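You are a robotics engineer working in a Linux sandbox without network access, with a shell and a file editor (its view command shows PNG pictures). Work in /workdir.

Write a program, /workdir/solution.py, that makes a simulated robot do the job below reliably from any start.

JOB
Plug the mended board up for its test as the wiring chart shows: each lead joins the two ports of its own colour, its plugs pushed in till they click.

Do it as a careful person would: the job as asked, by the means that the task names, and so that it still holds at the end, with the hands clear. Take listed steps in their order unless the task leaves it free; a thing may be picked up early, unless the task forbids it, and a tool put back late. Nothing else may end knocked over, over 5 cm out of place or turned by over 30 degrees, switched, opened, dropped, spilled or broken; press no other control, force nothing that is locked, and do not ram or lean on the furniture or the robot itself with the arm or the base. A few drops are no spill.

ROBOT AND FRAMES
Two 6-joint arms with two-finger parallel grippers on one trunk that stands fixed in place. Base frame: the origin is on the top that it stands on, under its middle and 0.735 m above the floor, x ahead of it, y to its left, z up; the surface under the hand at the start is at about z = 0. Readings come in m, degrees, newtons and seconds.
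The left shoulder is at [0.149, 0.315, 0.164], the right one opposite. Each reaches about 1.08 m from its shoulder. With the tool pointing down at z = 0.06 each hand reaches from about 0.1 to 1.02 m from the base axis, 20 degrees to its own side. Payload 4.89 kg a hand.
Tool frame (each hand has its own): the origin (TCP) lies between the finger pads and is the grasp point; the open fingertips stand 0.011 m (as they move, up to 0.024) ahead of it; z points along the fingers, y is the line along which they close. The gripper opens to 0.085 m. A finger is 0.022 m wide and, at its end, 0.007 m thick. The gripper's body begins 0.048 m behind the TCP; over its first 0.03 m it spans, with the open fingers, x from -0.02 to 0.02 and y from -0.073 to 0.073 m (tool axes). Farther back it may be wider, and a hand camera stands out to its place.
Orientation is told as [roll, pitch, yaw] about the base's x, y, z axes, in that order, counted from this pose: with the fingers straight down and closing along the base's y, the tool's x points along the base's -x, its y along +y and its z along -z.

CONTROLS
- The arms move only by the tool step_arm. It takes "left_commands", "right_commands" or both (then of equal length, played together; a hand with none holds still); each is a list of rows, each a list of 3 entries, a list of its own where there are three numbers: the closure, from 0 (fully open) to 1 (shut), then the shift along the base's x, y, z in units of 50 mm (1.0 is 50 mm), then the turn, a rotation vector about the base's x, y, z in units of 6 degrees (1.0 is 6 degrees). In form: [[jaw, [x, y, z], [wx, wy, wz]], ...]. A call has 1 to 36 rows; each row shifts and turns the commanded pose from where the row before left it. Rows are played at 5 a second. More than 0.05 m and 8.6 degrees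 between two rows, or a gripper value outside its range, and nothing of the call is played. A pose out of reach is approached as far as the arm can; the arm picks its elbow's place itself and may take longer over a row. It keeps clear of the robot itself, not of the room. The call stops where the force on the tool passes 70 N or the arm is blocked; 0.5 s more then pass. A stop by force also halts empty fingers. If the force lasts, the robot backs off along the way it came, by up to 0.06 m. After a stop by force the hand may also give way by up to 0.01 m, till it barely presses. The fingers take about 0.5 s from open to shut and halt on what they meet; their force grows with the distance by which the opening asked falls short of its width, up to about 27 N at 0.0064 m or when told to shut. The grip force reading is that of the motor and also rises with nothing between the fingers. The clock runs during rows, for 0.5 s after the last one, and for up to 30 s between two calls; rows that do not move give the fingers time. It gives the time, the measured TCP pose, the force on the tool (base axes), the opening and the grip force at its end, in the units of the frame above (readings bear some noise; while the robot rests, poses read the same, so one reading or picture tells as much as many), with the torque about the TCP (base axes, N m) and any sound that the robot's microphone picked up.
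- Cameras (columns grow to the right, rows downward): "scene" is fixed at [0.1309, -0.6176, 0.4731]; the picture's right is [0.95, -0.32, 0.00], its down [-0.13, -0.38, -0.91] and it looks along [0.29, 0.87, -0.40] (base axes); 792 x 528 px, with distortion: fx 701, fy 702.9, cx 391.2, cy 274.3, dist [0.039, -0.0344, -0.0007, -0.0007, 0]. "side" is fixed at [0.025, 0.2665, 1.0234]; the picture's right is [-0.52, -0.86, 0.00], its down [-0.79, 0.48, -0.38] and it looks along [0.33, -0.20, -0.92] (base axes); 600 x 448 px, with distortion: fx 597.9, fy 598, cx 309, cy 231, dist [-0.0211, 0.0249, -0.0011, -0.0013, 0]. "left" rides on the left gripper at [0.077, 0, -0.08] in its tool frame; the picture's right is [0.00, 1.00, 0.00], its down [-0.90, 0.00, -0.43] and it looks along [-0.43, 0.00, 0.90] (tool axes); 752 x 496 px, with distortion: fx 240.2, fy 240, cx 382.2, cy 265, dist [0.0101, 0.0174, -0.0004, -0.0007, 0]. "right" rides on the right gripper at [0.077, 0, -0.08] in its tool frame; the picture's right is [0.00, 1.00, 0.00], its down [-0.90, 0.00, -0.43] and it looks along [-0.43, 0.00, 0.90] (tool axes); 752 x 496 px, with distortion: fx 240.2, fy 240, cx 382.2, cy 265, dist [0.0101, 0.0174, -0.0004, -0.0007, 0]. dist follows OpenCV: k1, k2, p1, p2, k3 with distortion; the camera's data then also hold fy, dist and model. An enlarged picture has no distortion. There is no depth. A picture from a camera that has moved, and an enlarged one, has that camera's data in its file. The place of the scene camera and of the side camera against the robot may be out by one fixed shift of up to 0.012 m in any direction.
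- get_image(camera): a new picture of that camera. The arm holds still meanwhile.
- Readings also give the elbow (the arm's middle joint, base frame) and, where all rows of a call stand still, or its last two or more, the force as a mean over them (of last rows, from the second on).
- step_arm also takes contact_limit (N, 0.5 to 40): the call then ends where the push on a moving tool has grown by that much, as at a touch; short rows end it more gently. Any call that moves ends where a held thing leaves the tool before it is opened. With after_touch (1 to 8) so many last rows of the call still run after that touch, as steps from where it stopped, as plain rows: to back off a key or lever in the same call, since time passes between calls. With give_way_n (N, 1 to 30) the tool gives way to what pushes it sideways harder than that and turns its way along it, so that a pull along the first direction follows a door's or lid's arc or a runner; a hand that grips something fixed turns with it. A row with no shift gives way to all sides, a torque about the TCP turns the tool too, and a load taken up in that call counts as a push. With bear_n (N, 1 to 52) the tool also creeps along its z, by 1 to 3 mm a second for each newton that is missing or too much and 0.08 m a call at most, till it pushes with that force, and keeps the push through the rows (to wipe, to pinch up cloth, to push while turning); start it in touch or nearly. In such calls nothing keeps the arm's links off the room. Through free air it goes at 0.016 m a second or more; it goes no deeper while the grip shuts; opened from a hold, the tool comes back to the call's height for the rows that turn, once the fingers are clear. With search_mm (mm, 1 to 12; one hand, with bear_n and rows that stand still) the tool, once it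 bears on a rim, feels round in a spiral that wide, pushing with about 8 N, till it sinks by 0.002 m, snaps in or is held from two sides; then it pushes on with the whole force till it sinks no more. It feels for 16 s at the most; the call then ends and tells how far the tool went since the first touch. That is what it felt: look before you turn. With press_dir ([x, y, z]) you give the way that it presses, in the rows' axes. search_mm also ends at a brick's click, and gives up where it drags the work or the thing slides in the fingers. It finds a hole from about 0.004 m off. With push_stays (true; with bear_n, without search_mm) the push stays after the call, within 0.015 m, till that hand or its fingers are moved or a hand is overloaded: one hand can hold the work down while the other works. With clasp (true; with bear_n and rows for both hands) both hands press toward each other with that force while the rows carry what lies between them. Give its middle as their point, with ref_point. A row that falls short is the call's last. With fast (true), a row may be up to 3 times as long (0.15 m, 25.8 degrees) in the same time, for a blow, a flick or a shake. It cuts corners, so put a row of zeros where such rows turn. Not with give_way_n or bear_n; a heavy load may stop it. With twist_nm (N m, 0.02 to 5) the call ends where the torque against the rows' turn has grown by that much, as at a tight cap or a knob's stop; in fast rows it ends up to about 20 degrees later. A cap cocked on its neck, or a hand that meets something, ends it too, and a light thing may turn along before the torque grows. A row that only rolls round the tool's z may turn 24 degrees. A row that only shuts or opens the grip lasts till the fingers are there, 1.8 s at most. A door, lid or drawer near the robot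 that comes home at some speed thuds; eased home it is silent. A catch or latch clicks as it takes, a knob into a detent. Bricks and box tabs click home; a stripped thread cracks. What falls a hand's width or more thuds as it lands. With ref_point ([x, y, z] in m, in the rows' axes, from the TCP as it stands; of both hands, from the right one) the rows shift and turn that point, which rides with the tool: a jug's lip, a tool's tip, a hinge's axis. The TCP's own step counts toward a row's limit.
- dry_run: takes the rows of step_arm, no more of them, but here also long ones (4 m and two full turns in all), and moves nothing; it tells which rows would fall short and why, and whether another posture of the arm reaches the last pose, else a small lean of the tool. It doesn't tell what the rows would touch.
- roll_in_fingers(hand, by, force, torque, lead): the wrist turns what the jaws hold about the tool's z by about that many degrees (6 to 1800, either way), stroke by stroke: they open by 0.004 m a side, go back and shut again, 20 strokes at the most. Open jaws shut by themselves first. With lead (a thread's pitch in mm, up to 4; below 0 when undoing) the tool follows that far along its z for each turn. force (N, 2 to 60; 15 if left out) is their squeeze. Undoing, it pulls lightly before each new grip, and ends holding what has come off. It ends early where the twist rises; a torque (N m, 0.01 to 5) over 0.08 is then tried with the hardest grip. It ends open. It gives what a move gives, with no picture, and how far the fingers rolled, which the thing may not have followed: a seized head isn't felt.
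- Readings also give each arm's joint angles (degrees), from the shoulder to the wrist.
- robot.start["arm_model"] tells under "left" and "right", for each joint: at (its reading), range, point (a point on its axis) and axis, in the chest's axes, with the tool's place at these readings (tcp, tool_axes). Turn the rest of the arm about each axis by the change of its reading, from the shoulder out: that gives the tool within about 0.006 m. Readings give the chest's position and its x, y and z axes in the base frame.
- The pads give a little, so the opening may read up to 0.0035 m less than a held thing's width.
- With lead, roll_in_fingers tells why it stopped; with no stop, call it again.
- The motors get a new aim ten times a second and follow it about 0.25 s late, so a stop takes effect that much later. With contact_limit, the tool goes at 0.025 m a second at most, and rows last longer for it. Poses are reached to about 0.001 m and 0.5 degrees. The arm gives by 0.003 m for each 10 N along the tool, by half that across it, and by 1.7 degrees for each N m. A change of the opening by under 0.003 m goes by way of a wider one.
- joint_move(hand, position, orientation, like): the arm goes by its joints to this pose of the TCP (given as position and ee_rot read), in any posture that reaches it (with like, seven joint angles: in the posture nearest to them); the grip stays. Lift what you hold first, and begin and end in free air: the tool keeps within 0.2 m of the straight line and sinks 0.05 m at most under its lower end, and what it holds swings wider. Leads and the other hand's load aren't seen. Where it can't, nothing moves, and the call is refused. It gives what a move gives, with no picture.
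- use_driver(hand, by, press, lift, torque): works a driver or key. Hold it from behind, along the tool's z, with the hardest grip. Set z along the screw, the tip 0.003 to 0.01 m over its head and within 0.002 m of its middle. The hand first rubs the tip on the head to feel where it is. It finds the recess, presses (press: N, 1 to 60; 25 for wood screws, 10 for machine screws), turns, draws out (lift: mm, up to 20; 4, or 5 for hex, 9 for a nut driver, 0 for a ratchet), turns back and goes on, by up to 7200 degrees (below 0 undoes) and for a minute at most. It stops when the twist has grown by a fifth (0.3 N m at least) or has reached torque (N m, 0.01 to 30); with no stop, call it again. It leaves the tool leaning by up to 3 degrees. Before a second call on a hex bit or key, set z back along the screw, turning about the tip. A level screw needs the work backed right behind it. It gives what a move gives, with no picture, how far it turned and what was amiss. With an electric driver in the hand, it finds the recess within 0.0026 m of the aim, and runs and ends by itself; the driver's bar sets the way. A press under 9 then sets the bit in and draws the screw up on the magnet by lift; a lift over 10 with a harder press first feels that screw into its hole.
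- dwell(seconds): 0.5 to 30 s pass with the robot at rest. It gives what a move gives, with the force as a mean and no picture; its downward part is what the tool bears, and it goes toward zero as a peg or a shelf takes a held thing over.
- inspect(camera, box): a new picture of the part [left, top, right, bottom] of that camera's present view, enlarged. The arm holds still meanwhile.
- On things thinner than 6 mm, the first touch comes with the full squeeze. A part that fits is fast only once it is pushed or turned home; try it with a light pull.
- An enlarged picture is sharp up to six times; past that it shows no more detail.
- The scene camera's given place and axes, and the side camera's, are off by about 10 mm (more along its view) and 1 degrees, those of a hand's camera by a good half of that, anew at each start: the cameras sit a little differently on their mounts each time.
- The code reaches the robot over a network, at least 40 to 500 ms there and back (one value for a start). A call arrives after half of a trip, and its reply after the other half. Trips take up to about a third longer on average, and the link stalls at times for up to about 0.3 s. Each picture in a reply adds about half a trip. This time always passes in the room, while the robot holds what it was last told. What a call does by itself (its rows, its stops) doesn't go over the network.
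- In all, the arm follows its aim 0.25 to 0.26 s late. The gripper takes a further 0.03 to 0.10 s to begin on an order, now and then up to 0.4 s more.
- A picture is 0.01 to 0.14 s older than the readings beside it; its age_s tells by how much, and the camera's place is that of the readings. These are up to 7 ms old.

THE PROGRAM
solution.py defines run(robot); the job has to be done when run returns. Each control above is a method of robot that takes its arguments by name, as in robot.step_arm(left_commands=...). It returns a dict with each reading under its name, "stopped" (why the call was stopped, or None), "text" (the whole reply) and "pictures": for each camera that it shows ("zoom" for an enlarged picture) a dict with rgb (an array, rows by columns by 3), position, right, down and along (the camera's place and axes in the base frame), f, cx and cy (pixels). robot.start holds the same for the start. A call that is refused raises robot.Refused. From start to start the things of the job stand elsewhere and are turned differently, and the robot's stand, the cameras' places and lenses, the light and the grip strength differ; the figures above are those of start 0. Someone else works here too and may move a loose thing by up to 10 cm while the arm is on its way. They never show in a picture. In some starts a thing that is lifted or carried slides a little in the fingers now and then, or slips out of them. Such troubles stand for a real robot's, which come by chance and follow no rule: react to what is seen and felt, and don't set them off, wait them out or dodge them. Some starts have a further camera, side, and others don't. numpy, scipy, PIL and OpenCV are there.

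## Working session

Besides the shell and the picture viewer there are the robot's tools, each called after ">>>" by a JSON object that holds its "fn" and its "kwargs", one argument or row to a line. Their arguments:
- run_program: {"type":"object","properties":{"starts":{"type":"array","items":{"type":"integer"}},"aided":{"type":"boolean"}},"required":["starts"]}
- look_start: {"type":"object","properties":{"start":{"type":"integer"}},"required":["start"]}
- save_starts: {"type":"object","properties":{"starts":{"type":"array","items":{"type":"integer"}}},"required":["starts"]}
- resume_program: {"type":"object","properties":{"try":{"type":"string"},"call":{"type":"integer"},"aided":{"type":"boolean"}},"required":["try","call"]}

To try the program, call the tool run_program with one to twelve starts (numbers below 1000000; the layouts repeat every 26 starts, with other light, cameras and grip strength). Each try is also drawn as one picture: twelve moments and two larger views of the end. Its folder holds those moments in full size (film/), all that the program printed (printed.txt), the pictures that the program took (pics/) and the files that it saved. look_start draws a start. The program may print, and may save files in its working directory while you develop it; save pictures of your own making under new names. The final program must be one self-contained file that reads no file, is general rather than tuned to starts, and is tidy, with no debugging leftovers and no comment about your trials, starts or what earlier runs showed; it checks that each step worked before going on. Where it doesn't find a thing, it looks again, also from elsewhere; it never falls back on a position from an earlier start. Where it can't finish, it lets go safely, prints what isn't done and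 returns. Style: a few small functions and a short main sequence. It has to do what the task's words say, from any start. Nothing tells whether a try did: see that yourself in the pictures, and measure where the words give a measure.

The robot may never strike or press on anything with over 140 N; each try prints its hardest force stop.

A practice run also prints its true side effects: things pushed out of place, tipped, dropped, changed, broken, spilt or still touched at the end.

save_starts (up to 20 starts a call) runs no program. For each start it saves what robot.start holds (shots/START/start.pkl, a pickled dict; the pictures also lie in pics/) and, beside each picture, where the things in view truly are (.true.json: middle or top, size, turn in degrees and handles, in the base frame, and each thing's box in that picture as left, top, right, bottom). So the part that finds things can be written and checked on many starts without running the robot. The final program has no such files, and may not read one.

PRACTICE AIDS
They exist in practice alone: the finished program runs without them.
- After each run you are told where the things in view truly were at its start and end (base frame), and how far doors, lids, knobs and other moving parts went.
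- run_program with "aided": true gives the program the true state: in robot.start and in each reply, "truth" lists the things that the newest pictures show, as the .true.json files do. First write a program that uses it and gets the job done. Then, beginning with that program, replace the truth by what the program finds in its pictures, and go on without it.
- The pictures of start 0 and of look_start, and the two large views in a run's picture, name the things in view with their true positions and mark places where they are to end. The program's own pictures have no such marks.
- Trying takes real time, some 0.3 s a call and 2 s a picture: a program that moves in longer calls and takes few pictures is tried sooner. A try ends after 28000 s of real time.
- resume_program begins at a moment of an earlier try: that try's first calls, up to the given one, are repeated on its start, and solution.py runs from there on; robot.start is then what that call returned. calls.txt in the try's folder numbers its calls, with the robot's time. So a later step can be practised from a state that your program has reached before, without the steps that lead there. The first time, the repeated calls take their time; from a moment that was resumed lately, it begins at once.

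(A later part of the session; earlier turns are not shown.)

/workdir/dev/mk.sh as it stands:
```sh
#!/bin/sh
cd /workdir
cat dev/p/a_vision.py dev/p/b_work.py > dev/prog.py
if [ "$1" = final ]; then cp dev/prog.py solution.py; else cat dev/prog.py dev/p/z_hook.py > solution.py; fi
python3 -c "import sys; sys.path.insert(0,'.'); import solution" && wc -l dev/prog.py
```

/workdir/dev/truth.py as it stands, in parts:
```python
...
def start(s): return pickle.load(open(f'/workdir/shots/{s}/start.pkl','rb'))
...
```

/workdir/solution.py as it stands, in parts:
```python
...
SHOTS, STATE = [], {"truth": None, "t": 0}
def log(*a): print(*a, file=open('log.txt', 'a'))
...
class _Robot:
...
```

View /workdir/dev/m1.png

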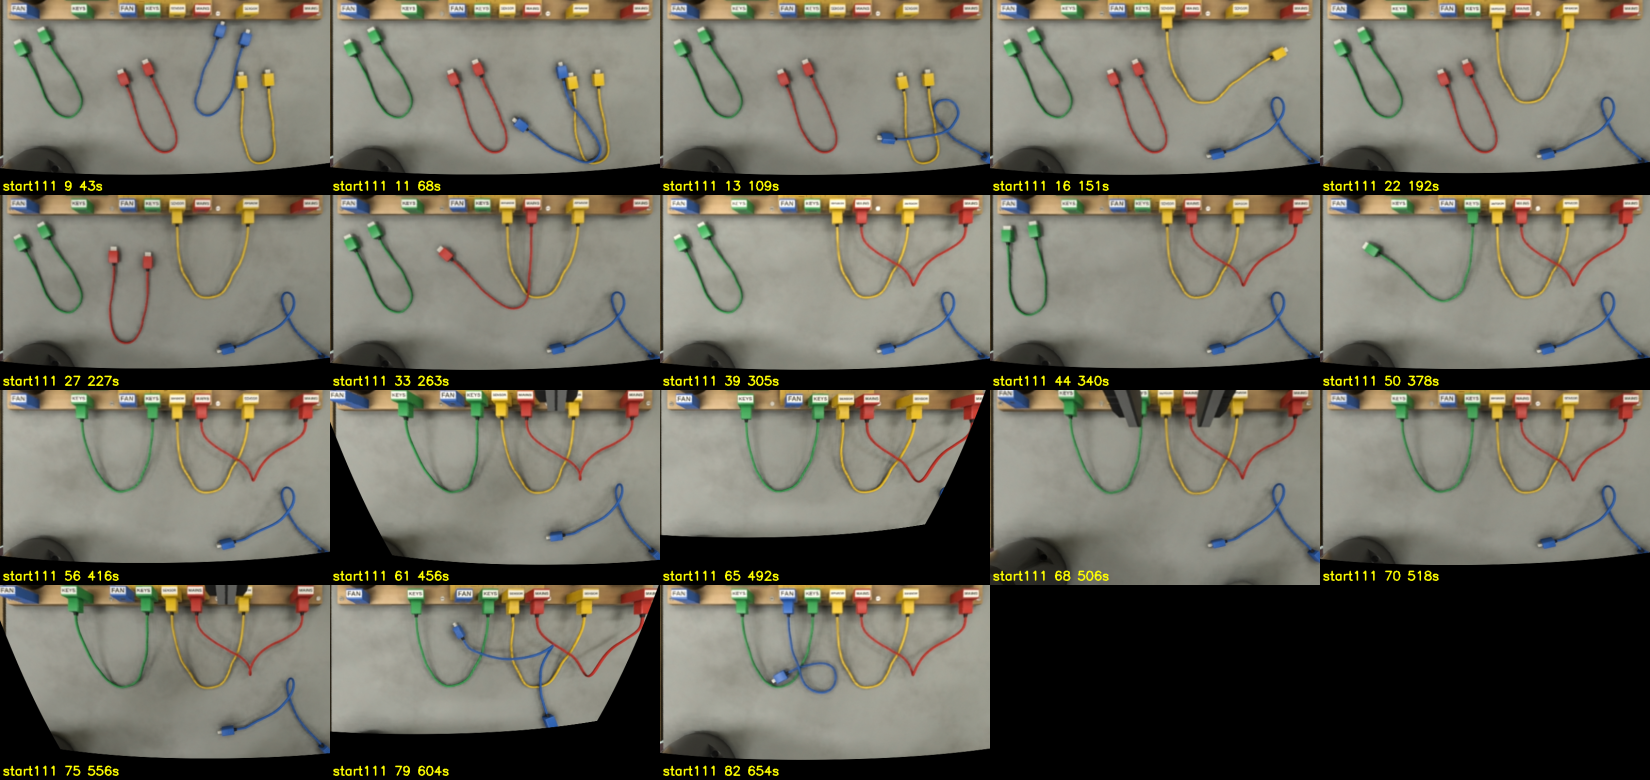

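>>> {"fn": "run_program", "kwargs": {
  "starts": [116,117,118,119,120,121,122,123,124,125,126,127],
  "aided": false
}}

```text
start 116: the program ran to its end; ended at 376 s after 218 calls; force stops 0; side effects: none; picture: runs/031_start116/film.png
truly, at the start (base frame, m): blue lead middle [0.25, 0.039, 0.003]; blue plug middle [0.342, 0.082, 0.006], turned -80.0 degrees; blue plug middle [0.351, 0.031, 0.006], turned -80.0 degrees; green lead middle [0.253, 0.339, 0.003]; green plug middle [0.35, 0.365, 0.006], turned -90.0 degrees; green plug middle [0.35, 0.313, 0.006], turned -90.0 degrees; yellow lead middle [0.245, -0.044, 0.003]; yellow plug middle [0.345, -0.053, 0.006], turned -110.0 degrees; yellow plug middle [0.327, -0.102, 0.006], turned -110.0 degrees; red lead middle [0.256, 0.154, 0.003]; red plug middle [0.333, 0.22, 0.006], turned -65.0 degrees; red plug middle [0.356, 0.173, 0.006], turned -65.0 degrees; wiring chart middle [0.589, 0.16, 0.133], turned -90.0 degrees; new copper stator middle [0.41, 0.715, 0.019], turned -90.0 degrees; red scrap tray middle [0.32, 0.595, 0.014], turned -90.0 degrees; blower motor leaflet middle [0.584, 0.88, 0.133], turned -90.0 degrees
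truly, at the end (base frame, m): blue lead middle [0.31, 0.337, 0.032]; blue plug middle [0.379, 0.236, 0.032], turned -90.0 degrees; blue plug middle [0.379, 0.425, 0.032], turned -90.0 degrees; green lead middle [0.286, 0.256, 0.016]; green plug middle [0.379, 0.32, 0.032], turned -90.0 degrees; green plug middle [0.379, 0.192, 0.032], turned -90.0 degrees; yellow lead middle [0.286, 0.084, 0.017]; yellow plug middle [0.379, 0.148, 0.032], turned -90.0 degrees; yellow plug middle [0.379, 0.02, 0.033], turned -90.0 degrees; red lead middle [0.306, 0.01, 0.03]; red plug middle [0.379, -0.085, 0.032], turned -90.0 degrees; red plug middle [0.379, 0.104, 0.033], turned -89.0 degrees; wiring chart middle [0.589, 0.16, 0.133], turned -90.0 degrees; power board leaflet middle [0.549, -0.49, 0.133], turned -90.0 degrees; white block capacitor middle [0.325, -0.32, 0.018], turned -90.0 degrees; blue relay middle [0.325, -0.25, 0.014], turned -90.0 degrees
All four leads are plugged in.

start 117: the program ran to its end; ended at 357 s after 203 calls; force stops 0; side effects: none; picture: runs/031_start117/film.png
truly, at the start (base frame, m): blue lead middle [0.236, 0.136, 0.003]; blue plug middle [0.336, 0.141, 0.006], turned -102.0 degrees; blue plug middle [0.326, 0.09, 0.006], turned -102.0 degrees; green lead middle [0.242, 0.387, 0.003]; green plug middle [0.337, 0.421, 0.006], turned -86.0 degrees; green plug middle [0.341, 0.369, 0.006], turned -86.0 degrees; yellow lead middle [0.251, -0.017, 0.003]; yellow plug middle [0.35, 0.006, 0.006], turned -92.0 degrees; yellow plug middle [0.348, -0.046, 0.006], turned -92.0 degrees; red lead middle [0.281, 0.279, 0.003]; red plug middle [0.375, 0.316, 0.006], turned -83.0 degrees; red plug middle [0.381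, 0.265, 0.006], turned -83.0 degrees; new copper stator middle [0.46, 0.715, 0.019], turned -90.0 degrees; red scrap tray middle [0.37, 0.595, 0.014], turned -90.0 degrees; wiring chart middle [0.646, 0.156, 0.133], turned -89.0 degrees; blower motor leaflet middle [0.634, 0.88, 0.133], turned -90.0 degrees
truly, at the end (base frame, m): blue lead middle [0.358, 0.338, 0.031]; blue plug middle [0.429, 0.236, 0.032], turned -90.0 degrees; blue plug middle [0.429, 0.425, 0.032], turned -90.0 degrees; green lead middle [0.336, 0.255, 0.017]; green plug middle [0.429, 0.32, 0.032], turned -90.0 degrees; green plug middle [0.429, 0.192, 0.032], turned -90.0 degrees; yellow lead middle [0.336, 0.084, 0.016]; yellow plug middle [0.429, 0.148, 0.032], turned -90.0 degrees; yellow plug middle [0.429, 0.02, 0.032], turned -91.0 degrees; red lead middle [0.356, 0.011, 0.029]; red plug middle [0.429, -0.085, 0.032], turned -90.0 degrees; red plug middle [0.429, 0.104, 0.032], turned -90.0 degrees; wiring chart middle [0.646, 0.156, 0.133], turned -89.0 degrees; white block capacitor middle [0.375, -0.32, 0.018], turned -90.0 degrees; finned heat sink middle [0.265, -0.305, 0.02], turned -90.0 degrees; blue parts carrier middle [0.32, -0.285, 0.005], turned -90.0 degrees
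All four leads are plugged in.

start 118: the program ran to its end; ended at 333 s after 209 calls; force stops 0; side effects: none; picture: runs/031_start118/film.png
truly, at the start (base frame, m): blue lead middle [0.207, 0.002, 0.004]; blue plug middle [0.271, 0.071, 0.006], turned -62.0 degrees; blue plug middle [0.313, 0.03, 0.006], turned -68.0 degrees; green lead middle [0.25, 0.407, 0.003]; green plug middle [0.342, 0.448, 0.006], turned -81.0 degrees; green plug middle [0.35, 0.397, 0.006], turned -81.0 degrees; yellow lead middle [0.181, -0.026, 0.003]; yellow plug middle [0.283, -0.036, 0.007], turned -108.0 degrees; yellow plug middle [0.264, -0.083, 0.006], turned -110.0 degrees; red lead middle [0.193, 0.267, 0.003]; red plug middle [0.294, 0.277, 0.006], turned -99.0 degrees; red plug middle [0.285, 0.226, 0.006], turned -99.0 degrees; wiring chart middle [0.593, 0.17, 0.133], turned -90.0 degrees; new copper stator middle [0.41, 0.715, 0.019], turned -90.0 degrees; red scrap tray middle [0.32, 0.595, 0.014], turned -90.0 degrees; blower motor leaflet middle [0.584, 0.88, 0.133], turned -90.0 degrees
truly, at the end (base frame, m): blue lead middle [0.306, 0.335, 0.031]; blue plug middle [0.379, 0.236, 0.032], turned -90.0 degrees; blue plug middle [0.379, 0.425, 0.032], turned -90.0 degrees; green lead middle [0.286, 0.256, 0.016]; green plug middle [0.379, 0.32, 0.032], turned -90.0 degrees; green plug middle [0.379, 0.192, 0.032], turned -90.0 degrees; yellow lead middle [0.286, 0.084, 0.017]; yellow plug middle [0.379, 0.148, 0.032], turned -90.0 degrees; yellow plug middle [0.379, 0.02, 0.032], turned -90.0 degrees; red lead middle [0.306, 0.009, 0.03]; red plug middle [0.379, -0.085, 0.032], turned -90.0 degrees; red plug middle [0.379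, 0.104, 0.032], turned -89.0 degrees; wiring chart middle [0.593, 0.17, 0.133], turned -90.0 degrees; white block capacitor middle [0.325, -0.32, 0.018], turned -90.0 degrees; power board leaflet middle [0.549, -0.49, 0.133], turned -90.0 degrees; finned heat sink middle [0.215, -0.305, 0.02], turned -90.0 degrees
All four leads are plugged in.

start 119: the program ran to its end; ended at 384 s after 218 calls; force stops 0; side effects: none; picture: runs/031_start119/film.png
truly, at the start (base frame, m): blue lead middle [0.235, 0.053, 0.003]; blue plug middle [0.309, 0.122, 0.006], turned -61.0 degrees; blue plug middle [0.334, 0.077, 0.006], turned -61.0 degrees; green lead middle [0.229, 0.287, 0.003]; green plug middle [0.31, 0.348, 0.006], turned -67.0 degrees; green plug middle [0.329, 0.299, 0.006], turned -69.0 degrees; yellow lead middle [0.183, -0.037, 0.003]; yellow plug middle [0.281, -0.011, 0.006], turned -90.0 degrees; yellow plug middle [0.281, -0.063, 0.006], turned -90.0 degrees; red lead middle [0.257, 0.215, 0.003]; red plug middle [0.35, 0.254, 0.006], turned -84.0 degrees; red plug middle [0.358, 0.203, 0.006], turned -82.0 degrees; wiring chart middle [0.6, 0.162, 0.133], turned -91.0 degrees; red scrap tray middle [0.32, 0.595, 0.014], turned -90.0 degrees; new copper stator middle [0.41, 0.715, 0.019], turned -90.0 degrees; burnt stator middle [0.235, 0.715, 0.019], turned -90.0 degrees
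truly, at the end (base frame, m): blue lead middle [0.306, 0.334, 0.032]; blue plug middle [0.379, 0.236, 0.032], turned -90.0 degrees; blue plug middle [0.379, 0.425, 0.033], turned -90.0 degrees; green lead middle [0.286, 0.256, 0.016]; green plug middle [0.379, 0.32, 0.032], turned -90.0 degrees; green plug middle [0.379, 0.192, 0.032], turned -90.0 degrees; yellow lead middle [0.286, 0.084, 0.016]; yellow plug middle [0.379, 0.148, 0.032], turned -90.0 degrees; yellow plug middle [0.379, 0.02, 0.032], turned -90.0 degrees; red lead middle [0.306, 0.01, 0.029]; red plug middle [0.379, -0.085, 0.032], turned -90.0 degrees; red plug middle [0.379, 0.104, 0.032], turned -90.0 degrees; wiring chart middle [0.6, 0.162, 0.133], turned -91.0 degrees; power board leaflet middle [0.549, -0.49, 0.133], turned -90.0 degrees; white block capacitor middle [0.325, -0.32, 0.018], turned -90.0 degrees; blue relay middle [0.325, -0.25, 0.014], turned -90.0 degrees
All four leads are plugged in.

start 120: the program ran to its end; ended at 354 s after 209 calls; force stops 0; side effects: none; picture: runs/031_start120/film.png
truly, at the start (base frame, m): blue lead middle [0.279, 0.165, 0.003]; blue plug middle [0.379, 0.177, 0.006], turned -98.0 degrees; blue plug middle [0.372, 0.126, 0.006], turned -98.0 degrees; green lead middle [0.216, 0.324, 0.004]; green plug middle [0.283, 0.4, 0.006], turned -58.0 degrees; green plug middle [0.311, 0.355, 0.006], turned -56.0 degrees; yellow lead middle [0.314, -0.076, 0.003]; yellow plug middle [0.391, -0.011, 0.006], turned -65.0 degrees; yellow plug middle [0.413, -0.059, 0.006], turned -65.0 degrees; red lead middle [0.262, 0.308, 0.003]; red plug middle [0.361, 0.285, 0.006], turned -119.0 degrees; red plug middle [0.336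, 0.239, 0.006], turned -117.0 degrees; red scrap tray middle [0.37, 0.595, 0.014], turned -90.0 degrees; new copper stator middle [0.46, 0.715, 0.019], turned -90.0 degrees; burnt stator middle [0.285, 0.715, 0.019], turned -90.0 degrees; wiring chart middle [0.645, 0.187, 0.133], turned -89.0 degrees
truly, at the end (base frame, m): blue lead middle [0.363, 0.348, 0.029]; blue plug middle [0.429, 0.236, 0.032], turned -90.0 degrees; blue plug middle [0.429, 0.425, 0.032], turned -90.0 degrees; green lead middle [0.336, 0.256, 0.017]; green plug middle [0.429, 0.32, 0.032], turned -90.0 degrees; green plug middle [0.429, 0.192, 0.032], turned -90.0 degrees; yellow lead middle [0.336, 0.083, 0.016]; yellow plug middle [0.429, 0.148, 0.032], turned -89.0 degrees; yellow plug middle [0.429, 0.02, 0.032], turned -90.0 degrees; red lead middle [0.356, 0.01, 0.027]; red plug middle [0.429, -0.085, 0.032], turned -90.0 degrees; red plug middle [0.429, 0.104, 0.032], turned -90.0 degrees; wiring chart middle [0.645, 0.187, 0.133], turned -89.0 degrees; white block capacitor middle [0.375, -0.32, 0.018], turned -90.0 degrees; finned heat sink middle [0.265, -0.305, 0.02], turned -90.0 degrees; blue parts carrier middle [0.32, -0.285, 0.005], turned -90.0 degrees
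All four leads are plugged in.

start 121: the program ran to its end; ended at 375 s after 218 calls; force stops 0; side effects: none; picture: runs/031_start121/film.png
truly, at the start (base frame, m): blue lead middle [0.223, 0.207, 0.003]; blue plug middle [0.324, 0.203, 0.006], turned -107.0 degrees; blue plug middle [0.309, 0.153, 0.006], turned -107.0 degrees; green lead middle [0.253, 0.381, 0.003]; green plug middle [0.329, 0.447, 0.006], turned -64.0 degrees; green plug middle [0.352, 0.401, 0.006], turned -64.0 degrees; yellow lead middle [0.294, 0.03, 0.003]; yellow plug middle [0.382, 0.08, 0.006], turned -75.0 degrees; yellow plug middle [0.395, 0.03, 0.006], turned -75.0 degrees; red lead middle [0.294, 0.291, 0.003]; red plug middle [0.379, 0.345, 0.006], turned -73.0 degrees; red plug middle [0.395, 0.295, 0.006], turned -73.0 degrees; wiring chart middle [0.646, 0.248, 0.133], turned -90.0 degrees; blue relay middle [0.375, -0.2, 0.014], turned -90.0 degrees; red scrap tray middle [0.37, 0.645, 0.014], turned -90.0 degrees; round buzzer middle [0.32, -0.2, 0.011], turned -90.0 degrees
truly, at the end (base frame, m): blue lead middle [0.359, 0.39, 0.031]; blue plug middle [0.429, 0.286, 0.032], turned -90.0 degrees; blue plug middle [0.429, 0.475, 0.032], turned -90.0 degrees; green lead middle [0.336, 0.306, 0.017]; green plug middle [0.429, 0.37, 0.032], turned -90.0 degrees; green plug middle [0.429, 0.242, 0.032], turned -90.0 degrees; yellow lead middle [0.336, 0.134, 0.016]; yellow plug middle [0.429, 0.198, 0.032], turned -90.0 degrees; yellow plug middle [0.429, 0.07, 0.032], turned -90.0 degrees; red lead middle [0.356, 0.06, 0.029]; red plug middle [0.429, -0.035, 0.032], turned -90.0 degrees; red plug middle [0.429, 0.154, 0.032], turned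 -90.0 degrees; wiring chart middle [0.646, 0.248, 0.133], turned -90.0 degrees; white block capacitor middle [0.375, -0.27, 0.018], turned -90.0 degrees; power board leaflet middle [0.599, -0.44, 0.133], turned -90.0 degrees; finned heat sink middle [0.265, -0.255, 0.02], turned -90.0 degrees
All four leads are plugged in.

start 122: the program ran to its end; ended at 386 s after 218 calls; force stops 0; side effects: none; picture: runs/031_start122/film.png
truly, at the start (base frame, m): blue lead middle [0.284, 0.112, 0.003]; blue plug middle [0.38, 0.142, 0.006], turned -88.0 degrees; blue plug middle [0.382, 0.09, 0.006], turned -88.0 degrees; green lead middle [0.252, 0.382, 0.003]; green plug middle [0.351, 0.362, 0.006], turned -116.0 degrees; green plug middle [0.328, 0.315, 0.006], turned -116.0 degrees; yellow lead middle [0.187, -0.036, 0.003]; yellow plug middle [0.28, 0.004, 0.006], turned -82.0 degrees; yellow plug middle [0.288, -0.048, 0.006], turned -82.0 degrees; red lead middle [0.305, 0.227, 0.003]; red plug middle [0.402, 0.254, 0.006], turned -90.0 degrees; red plug middle [0.403, 0.202, 0.006], turned -90.0 degrees; new copper stator middle [0.46, 0.715, 0.019], turned -90.0 degrees; red scrap tray middle [0.37, 0.595, 0.014], turned -90.0 degrees; wiring chart middle [0.64, 0.144, 0.133], turned -90.0 degrees; burnt stator middle [0.285, 0.715, 0.019], turned -90.0 degrees
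truly, at the end (base frame, m): blue lead middle [0.362, 0.345, 0.03]; blue plug middle [0.429, 0.236, 0.032], turned -91.0 degrees; blue plug middle [0.429, 0.425, 0.032], turned -90.0 degrees; green lead middle [0.336, 0.256, 0.016]; green plug middle [0.429, 0.32, 0.032], turned -90.0 degrees; green plug middle [0.429, 0.192, 0.032], turned -90.0 degrees; yellow lead middle [0.336, 0.084, 0.016]; yellow plug middle [0.429, 0.148, 0.032], turned -90.0 degrees; yellow plug middle [0.429, 0.02, 0.032], turned -90.0 degrees; red lead middle [0.355, 0.011, 0.029]; red plug middle [0.429, -0.085, 0.032], turned -90.0 degrees; red plug middle [0.429, 0.104, 0.032], turned -90.0 degrees; wiring chart middle [0.64, 0.144, 0.133], turned -90.0 degrees; white block capacitor middle [0.375, -0.32, 0.018], turned -90.0 degrees; finned heat sink middle [0.265, -0.305, 0.02], turned -90.0 degrees; blue parts carrier middle [0.32, -0.285, 0.005], turned -90.0 degrees
All four leads are plugged in.

start 123: the program ran to its end; ended at 326 s after 203 calls; force stops 0; side effects: none; picture: runs/031_start123/film.png
truly, at the start (base frame, m): blue lead middle [0.318, 0.316, 0.003]; blue plug middle [0.415, 0.352, 0.006], turned -124.0 degrees; blue plug middle [0.386, 0.308, 0.006], turned -124.0 degrees; green lead middle [0.232, 0.434, 0.003]; green plug middle [0.307, 0.501, 0.006], turned -63.0 degrees; green plug middle [0.331, 0.455, 0.006], turned -63.0 degrees; yellow lead middle [0.296, 0.083, 0.003]; yellow plug middle [0.392, 0.049, 0.006], turned -125.0 degrees; yellow plug middle [0.362, 0.006, 0.006], turned -125.0 degrees; red lead middle [0.253, 0.348, 0.003]; red plug middle [0.336, 0.405, 0.006], turned -70.0 degrees; red plug middle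 [0.353, 0.357, 0.006], turned -70.0 degrees; burnt stator middle [0.285, 0.815, 0.019], turned -90.0 degrees; red scrap tray middle [0.37, 0.695, 0.014], turned -90.0 degrees; blue relay middle [0.375, -0.15, 0.014], turned -90.0 degrees; round buzzer middle [0.32, -0.15, 0.011], turned -90.0 degrees
truly, at the end (base frame, m): blue lead middle [0.367, 0.428, 0.032]; blue plug middle [0.429, 0.336, 0.032], turned -90.0 degrees; blue plug middle [0.429, 0.525, 0.032], turned -90.0 degrees; green lead middle [0.336, 0.356, 0.016]; green plug middle [0.429, 0.42, 0.032], turned -90.0 degrees; green plug middle [0.429, 0.292, 0.032], turned -90.0 degrees; yellow lead middle [0.336, 0.184, 0.016]; yellow plug middle [0.429, 0.248, 0.032], turned -90.0 degrees; yellow plug middle [0.429, 0.12, 0.032], turned -90.0 degrees; red lead middle [0.355, 0.109, 0.03]; red plug middle [0.429, 0.015, 0.032], turned -90.0 degrees; red plug middle [0.429, 0.204, 0.032], turned -90.0 degrees; wiring chart middle [0.646, 0.277, 0.133], turned -91.0 degrees; power board leaflet middle [0.599, -0.39, 0.133], turned -90.0 degrees; white block capacitor middle [0.375, -0.22, 0.018], turned -90.0 degrees; finned heat sink middle [0.265, -0.205, 0.02], turned -90.0 degrees
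All four leads are plugged in.

start 124: the program ran to its end; ended at 393 s after 214 calls; force stops 0; side effects: none; picture: runs/031_start124/film.png
truly, at the start (base frame, m): blue lead middle [0.209, 0.07, 0.003]; blue plug middle [0.281, 0.091, 0.006], turned -55.0 degrees; blue plug middle [0.311, 0.048, 0.006], turned -55.0 degrees; green lead middle [0.234, 0.295, 0.003]; green plug middle [0.296, 0.373, 0.006], turned -56.0 degrees; green plug middle [0.331, 0.331, 0.006], turned -56.0 degrees; yellow lead middle [0.148, 0.027, 0.003]; yellow plug middle [0.248, 0.041, 0.006], turned -97.0 degrees; yellow plug middle [0.241, -0.01, 0.006], turned -97.0 degrees; red lead middle [0.184, 0.257, 0.004]; red plug middle [0.287, 0.249, 0.006], turned -109.0 degrees; red plug middle [0.266, 0.2, 0.006], turned -108.0 degrees; wiring chart middle [0.592, 0.155, 0.133], turned -89.0 degrees; new copper stator middle [0.41, 0.715, 0.019], turned -90.0 degrees; red scrap tray middle [0.32, 0.595, 0.014], turned -90.0 degrees; blower motor leaflet middle [0.584, 0.88, 0.133], turned -90.0 degrees
truly, at the end (base frame, m): blue lead middle [0.361, 0.357, 0.023]; blue plug middle [0.379, 0.236, 0.032], turned -90.0 degrees; blue plug middle [0.379, 0.425, 0.032], turned -90.0 degrees; green lead middle [0.286, 0.256, 0.017]; green plug middle [0.379, 0.32, 0.032], turned -90.0 degrees; green plug middle [0.379, 0.192, 0.032], turned -90.0 degrees; yellow lead middle [0.286, 0.084, 0.017]; yellow plug middle [0.379, 0.148, 0.032], turned -90.0 degrees; yellow plug middle [0.379, 0.02, 0.032], turned -90.0 degrees; red lead middle [0.336, -0.001, 0.028]; red plug middle [0.379, -0.085, 0.032], turned -90.0 degrees; red plug middle [0.379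, 0.104, 0.032], turned -90.0 degrees; wiring chart middle [0.592, 0.155, 0.133], turned -89.0 degrees; white block capacitor middle [0.325, -0.32, 0.018], turned -90.0 degrees; power board leaflet middle [0.549, -0.49, 0.133], turned -90.0 degrees; finned heat sink middle [0.215, -0.305, 0.02], turned -90.0 degrees
All four leads are plugged in.

start 125: the program ran to its end; ended at 420 s after 246 calls; force stops 0; side effects: none; picture: runs/031_start125/film.png
truly, at the start (base frame, m): blue lead middle [0.201, 0.065, 0.003]; blue plug middle [0.284, 0.123, 0.006], turned -70.0 degrees; blue plug middle [0.302, 0.075, 0.006], turned -70.0 degrees; green lead middle [0.23, 0.296, 0.003]; green plug middle [0.306, 0.363, 0.006], turned -64.0 degrees; green plug middle [0.329, 0.317, 0.006], turned -64.0 degrees; yellow lead middle [0.224, -0.126, 0.003]; yellow plug middle [0.307, -0.068, 0.006], turned -70.0 degrees; yellow plug middle [0.324, -0.117, 0.006], turned -70.0 degrees; red lead middle [0.185, 0.185, 0.003]; red plug middle [0.255, 0.258, 0.006], turned -59.0 degrees; red plug middle [0.282, 0.213, 0.006], turned -59.0 degrees; wiring chart middle [0.602, 0.178, 0.133], turned -90.0 degrees; red scrap tray middle [0.32, 0.595, 0.014], turned -90.0 degrees; new copper stator middle [0.41, 0.715, 0.019], turned -90.0 degrees; burnt stator middle [0.235, 0.715, 0.019], turned -90.0 degrees
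truly, at the end (base frame, m): blue lead middle [0.307, 0.334, 0.032]; blue plug middle [0.379, 0.236, 0.032], turned -90.0 degrees; blue plug middle [0.379, 0.425, 0.032], turned -90.0 degrees; green lead middle [0.286, 0.256, 0.016]; green plug middle [0.379, 0.32, 0.032], turned -90.0 degrees; green plug middle [0.379, 0.192, 0.032], turned -90.0 degrees; yellow lead middle [0.286, 0.084, 0.018]; yellow plug middle [0.379, 0.148, 0.032], turned -90.0 degrees; yellow plug middle [0.379, 0.02, 0.032], turned -90.0 degrees; red lead middle [0.335, 0.0, 0.028]; red plug middle [0.379, -0.085, 0.032], turned -90.0 degrees; red plug middle [0.379, 0.104, 0.033], turned -90.0 degrees; wiring chart middle [0.602, 0.178, 0.133], turned -90.0 degrees; power board leaflet middle [0.549, -0.49, 0.133], turned -90.0 degrees; white block capacitor middle [0.325, -0.32, 0.018], turned -90.0 degrees; blue relay middle [0.325, -0.25, 0.014], turned -90.0 degrees
All four leads are plugged in.

start 126: the program ran to its end; ended at 327 s after 203 calls; force stops 0; side effects: none; picture: runs/031_start126/film.png
truly, at the start (base frame, m): blue lead middle [0.23, 0.074, 0.003]; blue plug middle [0.331, 0.072, 0.006], turned -106.0 degrees; blue plug middle [0.317, 0.022, 0.006], turned -106.0 degrees; green lead middle [0.242, 0.458, 0.003]; green plug middle [0.343, 0.457, 0.006], turned -106.0 degrees; green plug middle [0.329, 0.407, 0.006], turned -106.0 degrees; yellow lead middle [0.193, -0.051, 0.003]; yellow plug middle [0.291, -0.027, 0.006], turned -92.0 degrees; yellow plug middle [0.29, -0.079, 0.006], turned -92.0 degrees; red lead middle [0.195, 0.216, 0.003]; red plug middle [0.296, 0.22, 0.006], turned -103.0 degrees; red plug middle [0.285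, 0.169, 0.006], turned -103.0 degrees; wiring chart middle [0.603, 0.18, 0.133], turned -89.0 degrees; red scrap tray middle [0.32, 0.595, 0.014], turned -90.0 degrees; new copper stator middle [0.41, 0.715, 0.019], turned -90.0 degrees; blue relay middle [0.325, -0.25, 0.014], turned -90.0 degrees
truly, at the end (base frame, m): blue lead middle [0.307, 0.334, 0.031]; blue plug middle [0.379, 0.236, 0.032], turned -90.0 degrees; blue plug middle [0.379, 0.425, 0.032], turned -90.0 degrees; green lead middle [0.286, 0.256, 0.016]; green plug middle [0.379, 0.32, 0.032], turned -90.0 degrees; green plug middle [0.379, 0.192, 0.032], turned -90.0 degrees; yellow lead middle [0.286, 0.084, 0.016]; yellow plug middle [0.379, 0.148, 0.032], turned -90.0 degrees; yellow plug middle [0.379, 0.02, 0.032], turned -90.0 degrees; red lead middle [0.306, 0.01, 0.03]; red plug middle [0.379, -0.085, 0.032], turned -90.0 degrees; red plug middle [0.379, 0.104, 0.032], turned -90.0 degrees; wiring chart middle [0.603, 0.18, 0.133], turned -89.0 degrees; power board leaflet middle [0.549, -0.49, 0.133], turned -90.0 degrees; white block capacitor middle [0.325, -0.32, 0.018], turned -90.0 degrees; blue relay middle [0.325, -0.25, 0.014], turned -90.0 degrees
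All four leads are plugged in.

start 127: the program ran to its end; ended at 393 s after 212 calls; force stops 0; side effects: none; picture: runs/031_start127/film.png
truly, at the start (base frame, m): blue lead middle [0.27, 0.053, 0.003]; blue plug middle [0.344, 0.122, 0.006], turned -62.0 degrees; blue plug middle [0.369, 0.076, 0.006], turned -61.0 degrees; green lead middle [0.139, 0.289, 0.003]; green plug middle [0.219, 0.35, 0.006], turned -68.0 degrees; green plug middle [0.239, 0.302, 0.006], turned -68.0 degrees; yellow lead middle [0.225, -0.03, 0.003]; yellow plug middle [0.325, -0.047, 0.006], turned -114.0 degrees; yellow plug middle [0.303, -0.093, 0.006], turned -116.0 degrees; red lead middle [0.205, 0.239, 0.003]; red plug middle [0.311, 0.249, 0.006], turned -117.0 degrees; red plug middle [0.288, 0.203, 0.006], turned -117.0 degrees; new copper stator middle [0.41, 0.715, 0.019], turned -90.0 degrees; red scrap tray middle [0.32, 0.595, 0.014], turned -90.0 degrees; wiring chart middle [0.597, 0.168, 0.133], turned -89.0 degrees; blower motor leaflet middle [0.584, 0.88, 0.133], turned -90.0 degrees
truly, at the end (base frame, m): blue lead middle [0.305, 0.333, 0.031]; blue plug middle [0.379, 0.236, 0.032], turned -90.0 degrees; blue plug middle [0.379, 0.425, 0.032], turned -90.0 degrees; green lead middle [0.286, 0.255, 0.016]; green plug middle [0.379, 0.32, 0.032], turned -90.0 degrees; green plug middle [0.379, 0.192, 0.032], turned -90.0 degrees; yellow lead middle [0.286, 0.084, 0.016]; yellow plug middle [0.379, 0.148, 0.032], turned -90.0 degrees; yellow plug middle [0.379, 0.02, 0.032], turned -90.0 degrees; red lead middle [0.309, 0.001, 0.032]; red plug middle [0.379, -0.085, 0.032], turned -90.0 degrees; red plug middle [0.379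, 0.104, 0.032], turned -90.0 degrees; wiring chart middle [0.597, 0.168, 0.133], turned -89.0 degrees; power board leaflet middle [0.549, -0.49, 0.133], turned -90.0 degrees; white block capacitor middle [0.325, -0.32, 0.018], turned -90.0 degrees; blue relay middle [0.325, -0.25, 0.014], turned -90.0 degrees
All four leads are plugged in.
```

```bash
cd /workdir && python3 dev/sum.py 031; grep -c "DROP\|left the tool" runs/03[01]*/log.txt | grep -v ":0"; grep -l "left the tool" runs/0*/log.txt | head -20
```

```text
031_start116  b b r Y. Y. R. R. G. G. B. B<n9,p-17>++++++++
031_start117  b b Y. Y. R. R. G. G. B. B(-5,4,34).++++++++
031_start118  b^ Y. Y. r!stop R. R. G. G<n10,p-10> B<n10,p6> B.++++++++
031_start119  b b Y. Y. R. R. g G. G. B. B.++++++++
031_start120  b Y. Y. R^. R. g[lean25] G. G. B. B.++++++++
031_start121  b b Y. Y. R. R. g G. G. B. B.++++++++
031_start122  b b Y. Y. b R. R. G. G. B. B.++++++++
031_start123  b Y<n10,p-9> Y. R. R. g G. G. B. B(-3,0,27)[yaw-132]<n10,p-7>+ -0.9++++++
031_start124  b^ Y. Y. R^. R[yaw-138]. g[lean25] G. G. B. B.++++++++
031_start125  b b^!stop Y. Y. r(-5,4,34) R^. R[yaw-133]. g[lean25]!stop G. G. B. B.++++++++
031_start126  b b Y. Y. R. R. G. G. B. B.++++++++
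031_start127  b!stop Y. Y. R. R. g[lean25] G[lean25]<n10,p-23> G. B. B.++++++++
runs/015_start4/log.txt
runs/017_start11/log.txt
runs/024_start50/log.txt
```

```bash
cd /workdir && cat > dev/p/z_slip.py <<'EOF'

# ---- development: injected drops
_ga = _Robot.__getattr__
def _slip_getattr(s, k):
    f = _ga(s, k)
    if k != 'step_arm': return f
    def g(**kw):
        if 'rng' not in STATE: STATE['rng'] = np.random.default_rng(int(abs(s.start['left_position'][0] * 1e4 + s.start['right_position'][1] * 1e5)))
        rng, rows = STATE['rng'], kw.get('left_commands')
        if rows and len(kw) == 1 and rows[0][0] == 1 and STATE.get('w', 0) > 0.002 and STATE.get('w') < 0.023 and len(rows) > 1 and any(np.any(r[1]) for r in rows) and STATE.get('drops', 0) < 5 and rng.random() < 0.13:
            n = int(rng.integers(1, len(rows))); STATE['drops'] = STATE.get('drops', 0) + 1
            o = dict(f(left_commands=rows[:n] + [[0.55, [0, 0, 0], [0, 0, 0]]] * 3))
            o = dict(f(left_commands=[[1, [0, 0, 0], [0, 0, 0]]] * 3))
            log('INJECTED left the tool', np.array(o['left_position']), o['left_gripper_width'])
            o['text'] += ' left the tool'; o['stopped'] = 'left the tool'
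        else: o = f(**kw)
        STATE['w'] = o['left_gripper_width']
        return o
    return g
_Robot.__getattr__ = _slip_getattr
EOF
dev/mk.sh && cat dev/p/z_slip.py >> solution.py && python3 -c "import solution"
```

```text
824 dev/prog.py
```

>>> {"fn": "run_program", "kwargs": {
  "starts": [128,129,134,137,141,144,150,155],
  "aided": true
}}

```text
start 128: the program ran to its end; ended at 684 s after 344 calls; force stops 0; side effects: none; picture: runs/032_start128/film.png
truly, at the start (base frame, m): blue lead middle [0.25, 0.174, 0.003]; blue plug middle [0.352, 0.201, 0.006], turned -109.0 degrees; blue plug middle [0.335, 0.152, 0.006], turned -109.0 degrees; green lead middle [0.215, 0.307, 0.003]; green plug middle [0.289, 0.375, 0.006], turned -62.0 degrees; green plug middle [0.313, 0.329, 0.006], turned -63.0 degrees; yellow lead middle [0.255, -0.072, 0.003]; yellow plug middle [0.353, -0.046, 0.006], turned -90.0 degrees; yellow plug middle [0.353, -0.098, 0.006], turned -90.0 degrees; red lead middle [0.186, 0.208, 0.003]; red plug middle [0.267, 0.243, 0.006], turned -84.0 degrees; red plug middle [0.291, 0.229, 0.006], turned -73.0 degrees; red scrap tray middle [0.32, 0.595, 0.014], turned -90.0 degrees; new copper stator middle [0.41, 0.715, 0.019], turned -90.0 degrees; wiring chart middle [0.596, 0.155, 0.133], turned -89.0 degrees; burnt stator middle [0.235, 0.715, 0.019], turned -90.0 degrees
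truly, at the end (base frame, m): blue lead middle [0.309, 0.333, 0.028]; blue plug middle [0.379, 0.236, 0.032], turned -90.0 degrees; blue plug middle [0.379, 0.425, 0.032], turned -90.0 degrees; green lead middle [0.286, 0.256, 0.016]; green plug middle [0.379, 0.32, 0.032], turned -90.0 degrees; green plug middle [0.379, 0.192, 0.032], turned -90.0 degrees; yellow lead middle [0.286, 0.084, 0.014]; yellow plug middle [0.379, 0.148, 0.032], turned -89.0 degrees; yellow plug middle [0.378, 0.02, 0.03], turned -91.0 degrees; red lead middle [0.294, 0.012, 0.014]; red plug middle [0.379, 0.104, 0.032], turned -90.0 degrees; red plug middle [0.379, -0.085, 0.031], turned -90.0 degrees; wiring chart middle [0.596, 0.155, 0.133], turned -89.0 degrees; power board leaflet middle [0.549, -0.49, 0.133], turned -90.0 degrees; white block capacitor middle [0.325, -0.32, 0.018], turned -90.0 degrees; blue relay middle [0.325, -0.25, 0.014], turned -90.0 degrees
All four leads are plugged in.

start 129: the program ran to its end; ended at 594 s after 329 calls; force stops 0; side effects: none; picture: runs/032_start129/film.png
truly, at the start (base frame, m): blue lead middle [0.202, 0.185, 0.004]; blue plug middle [0.302, 0.198, 0.007], turned -100.0 degrees; blue plug middle [0.291, 0.122, 0.006], turned -113.0 degrees; green lead middle [0.277, 0.31, 0.003]; green plug middle [0.37, 0.303, 0.006], turned -97.0 degrees; green plug middle [0.364, 0.251, 0.006], turned -97.0 degrees; yellow lead middle [0.211, -0.022, 0.003]; yellow plug middle [0.307, -0.055, 0.006], turned -124.0 degrees; yellow plug middle [0.278, -0.098, 0.006], turned -124.0 degrees; red lead middle [0.216, 0.181, 0.005]; red plug middle [0.274, 0.264, 0.006], turned -52.0 degrees; red plug middle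 [0.307, 0.226, 0.006], turned -49.0 degrees; red scrap tray middle [0.32, 0.595, 0.014], turned -90.0 degrees; wiring chart middle [0.595, 0.251, 0.133], turned -90.0 degrees; new copper stator middle [0.41, 0.715, 0.019], turned -90.0 degrees; burnt stator middle [0.235, 0.715, 0.019], turned -90.0 degrees
truly, at the end (base frame, m): blue lead middle [0.306, 0.337, 0.034]; blue plug middle [0.379, 0.425, 0.033], turned 90.0 degrees; blue plug middle [0.379, 0.236, 0.032], turned 90.0 degrees; green lead middle [0.288, 0.268, 0.016]; green plug middle [0.379, 0.32, 0.032], turned -90.0 degrees; green plug middle [0.379, 0.192, 0.032], turned -90.0 degrees; yellow lead middle [0.286, 0.085, 0.015]; yellow plug middle [0.379, 0.148, 0.032], turned -89.0 degrees; yellow plug middle [0.379, 0.02, 0.032], turned -90.0 degrees; red lead middle [0.292, 0.01, 0.021]; red plug middle [0.379, -0.085, 0.032], turned 90.0 degrees; red plug middle [0.379, 0.104, 0.032], turned 90.0 degrees; wiring chart middle [0.595, 0.251, 0.133], turned -90.0 degrees; power board leaflet middle [0.549, -0.49, 0.133], turned -90.0 degrees; white block capacitor middle [0.325, -0.32, 0.018], turned -90.0 degrees; blue relay middle [0.325, -0.25, 0.014], turned -90.0 degrees
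All four leads are plugged in.

start 134: the program ran to its end; ended at 480 s after 289 calls; force stops 0; side effects: none; picture: runs/032_start134/film.png
truly, at the start (base frame, m): blue lead middle [0.268, 0.199, 0.003]; blue plug middle [0.369, 0.209, 0.006], turned -99.0 degrees; blue plug middle [0.36, 0.157, 0.006], turned -99.0 degrees; green lead middle [0.262, 0.368, 0.003]; green plug middle [0.334, 0.443, 0.006], turned -60.0 degrees; green plug middle [0.366, 0.378, 0.007], turned -68.0 degrees; yellow lead middle [0.263, -0.04, 0.003]; yellow plug middle [0.352, 0.008, 0.006], turned -77.0 degrees; yellow plug middle [0.364, -0.043, 0.006], turned -77.0 degrees; red lead middle [0.272, 0.359, 0.006]; red plug middle [0.365, 0.305, 0.006], turned -128.0 degrees; red plug middle [0.313, 0.271, 0.006], turned -137.0 degrees; wiring chart middle [0.6, 0.166, 0.133], turned -90.0 degrees; new copper stator middle [0.41, 0.715, 0.019], turned -90.0 degrees; red scrap tray middle [0.32, 0.595, 0.014], turned -90.0 degrees; blue relay middle [0.325, -0.25, 0.014], turned -90.0 degrees
truly, at the end (base frame, m): blue lead middle [0.309, 0.339, 0.03]; blue plug middle [0.379, 0.236, 0.032], turned -90.0 degrees; blue plug middle [0.379, 0.425, 0.032], turned -90.0 degrees; green lead middle [0.286, 0.256, 0.017]; green plug middle [0.379, 0.32, 0.032], turned -90.0 degrees; green plug middle [0.379, 0.192, 0.032], turned -90.0 degrees; yellow lead middle [0.286, 0.084, 0.017]; yellow plug middle [0.379, 0.148, 0.033], turned -89.0 degrees; yellow plug middle [0.379, 0.02, 0.032], turned -90.0 degrees; red lead middle [0.307, 0.01, 0.028]; red plug middle [0.379, -0.085, 0.032], turned -90.0 degrees; red plug middle [0.379, 0.104, 0.032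], turned -89.0 degrees; wiring chart middle [0.6, 0.166, 0.133], turned -90.0 degrees; white block capacitor middle [0.325, -0.32, 0.018], turned -90.0 degrees; power board leaflet middle [0.549, -0.49, 0.133], turned -90.0 degrees; finned heat sink middle [0.215, -0.305, 0.02], turned -90.0 degrees
All four leads are plugged in.

start 137: the program ran to its end; ended at 602 s after 339 calls; force stops 0; side effects: none; picture: runs/032_start137/film.png
truly, at the start (base frame, m): blue lead middle [0.267, 0.067, 0.003]; blue plug middle [0.368, 0.062, 0.006], turned -108.0 degrees; blue plug middle [0.352, 0.013, 0.006], turned -108.0 degrees; green lead middle [0.258, 0.382, 0.003]; green plug middle [0.333, 0.451, 0.006], turned -62.0 degrees; green plug middle [0.357, 0.405, 0.006], turned -62.0 degrees; yellow lead middle [0.174, -0.015, 0.003]; yellow plug middle [0.269, 0.02, 0.006], turned -85.0 degrees; yellow plug middle [0.273, -0.032, 0.006], turned -85.0 degrees; red lead middle [0.193, 0.19, 0.003]; red plug middle [0.274, 0.251, 0.006], turned -68.0 degrees; red plug middle [0.294, 0.203, 0.006], turned -68.0 degrees; wiring chart middle [0.593, 0.17, 0.133], turned -90.0 degrees; red scrap tray middle [0.32, 0.595, 0.014], turned -90.0 degrees; new copper stator middle [0.41, 0.715, 0.019], turned -90.0 degrees; blue relay middle [0.325, -0.25, 0.014], turned -90.0 degrees
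truly, at the end (base frame, m): blue lead middle [0.364, 0.321, 0.031]; blue plug middle [0.379, 0.425, 0.032], turned -90.0 degrees; blue plug middle [0.379, 0.236, 0.032], turned -90.0 degrees; green lead middle [0.286, 0.255, 0.017]; green plug middle [0.379, 0.32, 0.032], turned -90.0 degrees; green plug middle [0.379, 0.192, 0.032], turned -90.0 degrees; yellow lead middle [0.286, 0.087, 0.015]; yellow plug middle [0.379, 0.148, 0.032], turned -90.0 degrees; yellow plug middle [0.379, 0.02, 0.032], turned -91.0 degrees; red lead middle [0.31, 0.009, 0.026]; red plug middle [0.379, -0.085, 0.032], turned -90.0 degrees; red plug middle [0.379, 0.104, 0.032], turned -90.0 degrees; wiring chart middle [0.593, 0.17, 0.133], turned -90.0 degrees; white block capacitor middle [0.325, -0.32, 0.018], turned -90.0 degrees; power board leaflet middle [0.549, -0.49, 0.133], turned -90.0 degrees; finned heat sink middle [0.215, -0.305, 0.02], turned -90.0 degrees
All four leads are plugged in.

start 141: the program ran to its end; ended at 737 s after 380 calls; force stops 0; side effects: none; picture: runs/032_start141/film.png
truly, at the start (base frame, m): blue lead middle [0.247, 0.133, 0.003]; blue plug middle [0.347, 0.125, 0.006], turned -109.0 degrees; blue plug middle [0.33, 0.076, 0.006], turned -109.0 degrees; green lead middle [0.254, 0.462, 0.003]; green plug middle [0.355, 0.461, 0.006], turned -106.0 degrees; green plug middle [0.341, 0.411, 0.006], turned -106.0 degrees; yellow lead middle [0.125, 0.096, 0.003]; yellow plug middle [0.223, 0.07, 0.006], turned -120.0 degrees; yellow plug middle [0.196, 0.025, 0.006], turned -120.0 degrees; red lead middle [0.179, 0.255, 0.003]; red plug middle [0.28, 0.267, 0.006], turned -98.0 degrees; red plug middle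 [0.273, 0.216, 0.006], turned -98.0 degrees; burnt stator middle [0.235, 0.765, 0.019], turned -90.0 degrees; new copper stator middle [0.41, 0.765, 0.019], turned -90.0 degrees; red scrap tray middle [0.32, 0.645, 0.014], turned -90.0 degrees; blower motor leaflet middle [0.584, 0.93, 0.133], turned -90.0 degrees
truly, at the end (base frame, m): blue lead middle [0.319, 0.388, 0.022]; blue plug middle [0.379, 0.475, 0.032], turned -90.0 degrees; blue plug middle [0.379, 0.286, 0.032], turned -90.0 degrees; green lead middle [0.286, 0.306, 0.016]; green plug middle [0.379, 0.37, 0.032], turned -90.0 degrees; green plug middle [0.379, 0.242, 0.032], turned -90.0 degrees; yellow lead middle [0.345, 0.119, 0.018]; yellow plug middle [0.379, 0.07, 0.032], turned -90.0 degrees; yellow plug middle [0.379, 0.198, 0.032], turned -90.0 degrees; red lead middle [0.309, 0.06, 0.023]; red plug middle [0.379, -0.035, 0.032], turned -91.0 degrees; red plug middle [0.379, 0.154, 0.032], turned -89.0 degrees; wiring chart middle [0.596, 0.247, 0.133], turned -90.0 degrees; power board leaflet middle [0.549, -0.44, 0.133], turned -90.0 degrees; white block capacitor middle [0.325, -0.27, 0.018], turned -90.0 degrees; finned heat sink middle [0.215, -0.255, 0.02], turned -90.0 degrees
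All four leads are plugged in.

start 144: the program ran to its end; ended at 515 s after 305 calls; force stops 0; side effects: none; picture: runs/032_start144/film.png
truly, at the start (base frame, m): blue lead middle [0.207, 0.002, 0.004]; blue plug middle [0.271, 0.071, 0.006], turned -62.0 degrees; blue plug middle [0.313, 0.03, 0.006], turned -68.0 degrees; green lead middle [0.25, 0.407, 0.003]; green plug middle [0.342, 0.448, 0.006], turned -81.0 degrees; green plug middle [0.35, 0.397, 0.006], turned -81.0 degrees; yellow lead middle [0.181, -0.026, 0.003]; yellow plug middle [0.283, -0.036, 0.007], turned -108.0 degrees; yellow plug middle [0.264, -0.083, 0.006], turned -110.0 degrees; red lead middle [0.193, 0.267, 0.003]; red plug middle [0.294, 0.277, 0.006], turned -99.0 degrees; red plug middle [0.285, 0.226, 0.006], turned -99.0 degrees; wiring chart middle [0.593, 0.17, 0.133], turned -90.0 degrees; new copper stator middle [0.41, 0.715, 0.019], turned -90.0 degrees; red scrap tray middle [0.32, 0.595, 0.014], turned -90.0 degrees; blower motor leaflet middle [0.584, 0.88, 0.133], turned -90.0 degrees
truly, at the end (base frame, m): blue lead middle [0.306, 0.335, 0.032]; blue plug middle [0.379, 0.236, 0.032], turned -90.0 degrees; blue plug middle [0.379, 0.425, 0.033], turned -90.0 degrees; green lead middle [0.286, 0.256, 0.016]; green plug middle [0.379, 0.32, 0.032], turned -90.0 degrees; green plug middle [0.379, 0.192, 0.032], turned -90.0 degrees; yellow lead middle [0.286, 0.084, 0.016]; yellow plug middle [0.379, 0.148, 0.032], turned -89.0 degrees; yellow plug middle [0.379, 0.02, 0.032], turned -91.0 degrees; red lead middle [0.308, 0.009, 0.028]; red plug middle [0.379, -0.085, 0.032], turned -90.0 degrees; red plug middle [0.379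, 0.104, 0.032], turned -89.0 degrees; wiring chart middle [0.593, 0.17, 0.133], turned -90.0 degrees; power board leaflet middle [0.549, -0.49, 0.133], turned -90.0 degrees; white block capacitor middle [0.325, -0.32, 0.018], turned -90.0 degrees; finned heat sink middle [0.215, -0.305, 0.02], turned -90.0 degrees
All four leads are plugged in.

start 150: the program ran to its end; ended at 547 s after 320 calls; force stops 0; side effects: none; picture: runs/032_start150/film.png
truly, at the start (base frame, m): blue lead middle [0.209, 0.07, 0.003]; blue plug middle [0.281, 0.091, 0.006], turned -55.0 degrees; blue plug middle [0.311, 0.048, 0.006], turned -55.0 degrees; green lead middle [0.234, 0.295, 0.003]; green plug middle [0.296, 0.373, 0.006], turned -56.0 degrees; green plug middle [0.331, 0.331, 0.006], turned -56.0 degrees; yellow lead middle [0.148, 0.027, 0.003]; yellow plug middle [0.248, 0.041, 0.006], turned -97.0 degrees; yellow plug middle [0.241, -0.01, 0.006], turned -97.0 degrees; red lead middle [0.184, 0.257, 0.004]; red plug middle [0.287, 0.249, 0.006], turned -109.0 degrees; red plug middle [0.266, 0.2, 0.006], turned -108.0 degrees; wiring chart middle [0.592, 0.155, 0.133], turned -89.0 degrees; new copper stator middle [0.41, 0.715, 0.019], turned -90.0 degrees; red scrap tray middle [0.32, 0.595, 0.014], turned -90.0 degrees; blower motor leaflet middle [0.584, 0.88, 0.133], turned -90.0 degrees
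truly, at the end (base frame, m): blue lead middle [0.363, 0.358, 0.015]; blue plug middle [0.379, 0.236, 0.032], turned -90.0 degrees; blue plug middle [0.379, 0.425, 0.032], turned -90.0 degrees; green lead middle [0.378, 0.284, 0.02]; green plug middle [0.379, 0.192, 0.032], turned -90.0 degrees; green plug middle [0.379, 0.32, 0.032], turned -90.0 degrees; yellow lead middle [0.286, 0.085, 0.018]; yellow plug middle [0.379, 0.148, 0.032], turned -89.0 degrees; yellow plug middle [0.379, 0.02, 0.032], turned -90.0 degrees; red lead middle [0.323, -0.003, 0.021]; red plug middle [0.379, -0.085, 0.032], turned -90.0 degrees; red plug middle [0.379, 0.104, 0.032], turned -90.0 degrees; wiring chart middle [0.592, 0.155, 0.133], turned -89.0 degrees; white block capacitor middle [0.325, -0.32, 0.018], turned -90.0 degrees; power board leaflet middle [0.549, -0.49, 0.133], turned -90.0 degrees; finned heat sink middle [0.215, -0.305, 0.02], turned -90.0 degrees
All four leads are plugged in.

start 155: the program ran to its end; ended at 909 s after 484 calls; force stops 0; side effects: none; picture: runs/032_start155/film.png
truly, at the start (base frame, m): blue lead middle [0.202, 0.185, 0.004]; blue plug middle [0.302, 0.198, 0.007], turned -100.0 degrees; blue plug middle [0.291, 0.122, 0.006], turned -113.0 degrees; green lead middle [0.277, 0.31, 0.003]; green plug middle [0.37, 0.303, 0.006], turned -97.0 degrees; green plug middle [0.364, 0.251, 0.006], turned -97.0 degrees; yellow lead middle [0.211, -0.022, 0.003]; yellow plug middle [0.307, -0.055, 0.006], turned -124.0 degrees; yellow plug middle [0.278, -0.098, 0.006], turned -124.0 degrees; red lead middle [0.216, 0.181, 0.005]; red plug middle [0.274, 0.264, 0.006], turned -52.0 degrees; red plug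 middle [0.307, 0.226, 0.006], turned -49.0 degrees; red scrap tray middle [0.32, 0.595, 0.014], turned -90.0 degrees; wiring chart middle [0.595, 0.251, 0.133], turned -90.0 degrees; new copper stator middle [0.41, 0.715, 0.019], turned -90.0 degrees; burnt stator middle [0.235, 0.715, 0.019], turned -90.0 degrees
truly, at the end (base frame, m): blue lead middle [0.306, 0.334, 0.031]; blue plug middle [0.379, 0.236, 0.032], turned -90.0 degrees; blue plug middle [0.379, 0.425, 0.032], turned -90.0 degrees; green lead middle [0.288, 0.269, 0.016]; green plug middle [0.379, 0.32, 0.032], turned -90.0 degrees; green plug middle [0.379, 0.192, 0.032], turned -90.0 degrees; yellow lead middle [0.346, 0.065, 0.017]; yellow plug middle [0.379, 0.148, 0.032], turned 90.0 degrees; yellow plug middle [0.379, 0.02, 0.032], turned 90.0 degrees; red lead middle [0.34, 0.003, 0.014]; red plug middle [0.379, -0.085, 0.032], turned -90.0 degrees; red plug middle [0.379, 0.104, 0.032], turned -90.0 degrees; wiring chart middle [0.595, 0.251, 0.133], turned -90.0 degrees; power board leaflet middle [0.549, -0.49, 0.133], turned -90.0 degrees; white block capacitor middle [0.325, -0.32, 0.018], turned -90.0 degrees; blue relay middle [0.325, -0.25, 0.014], turned -90.0 degrees
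All four leads are plugged in.
```

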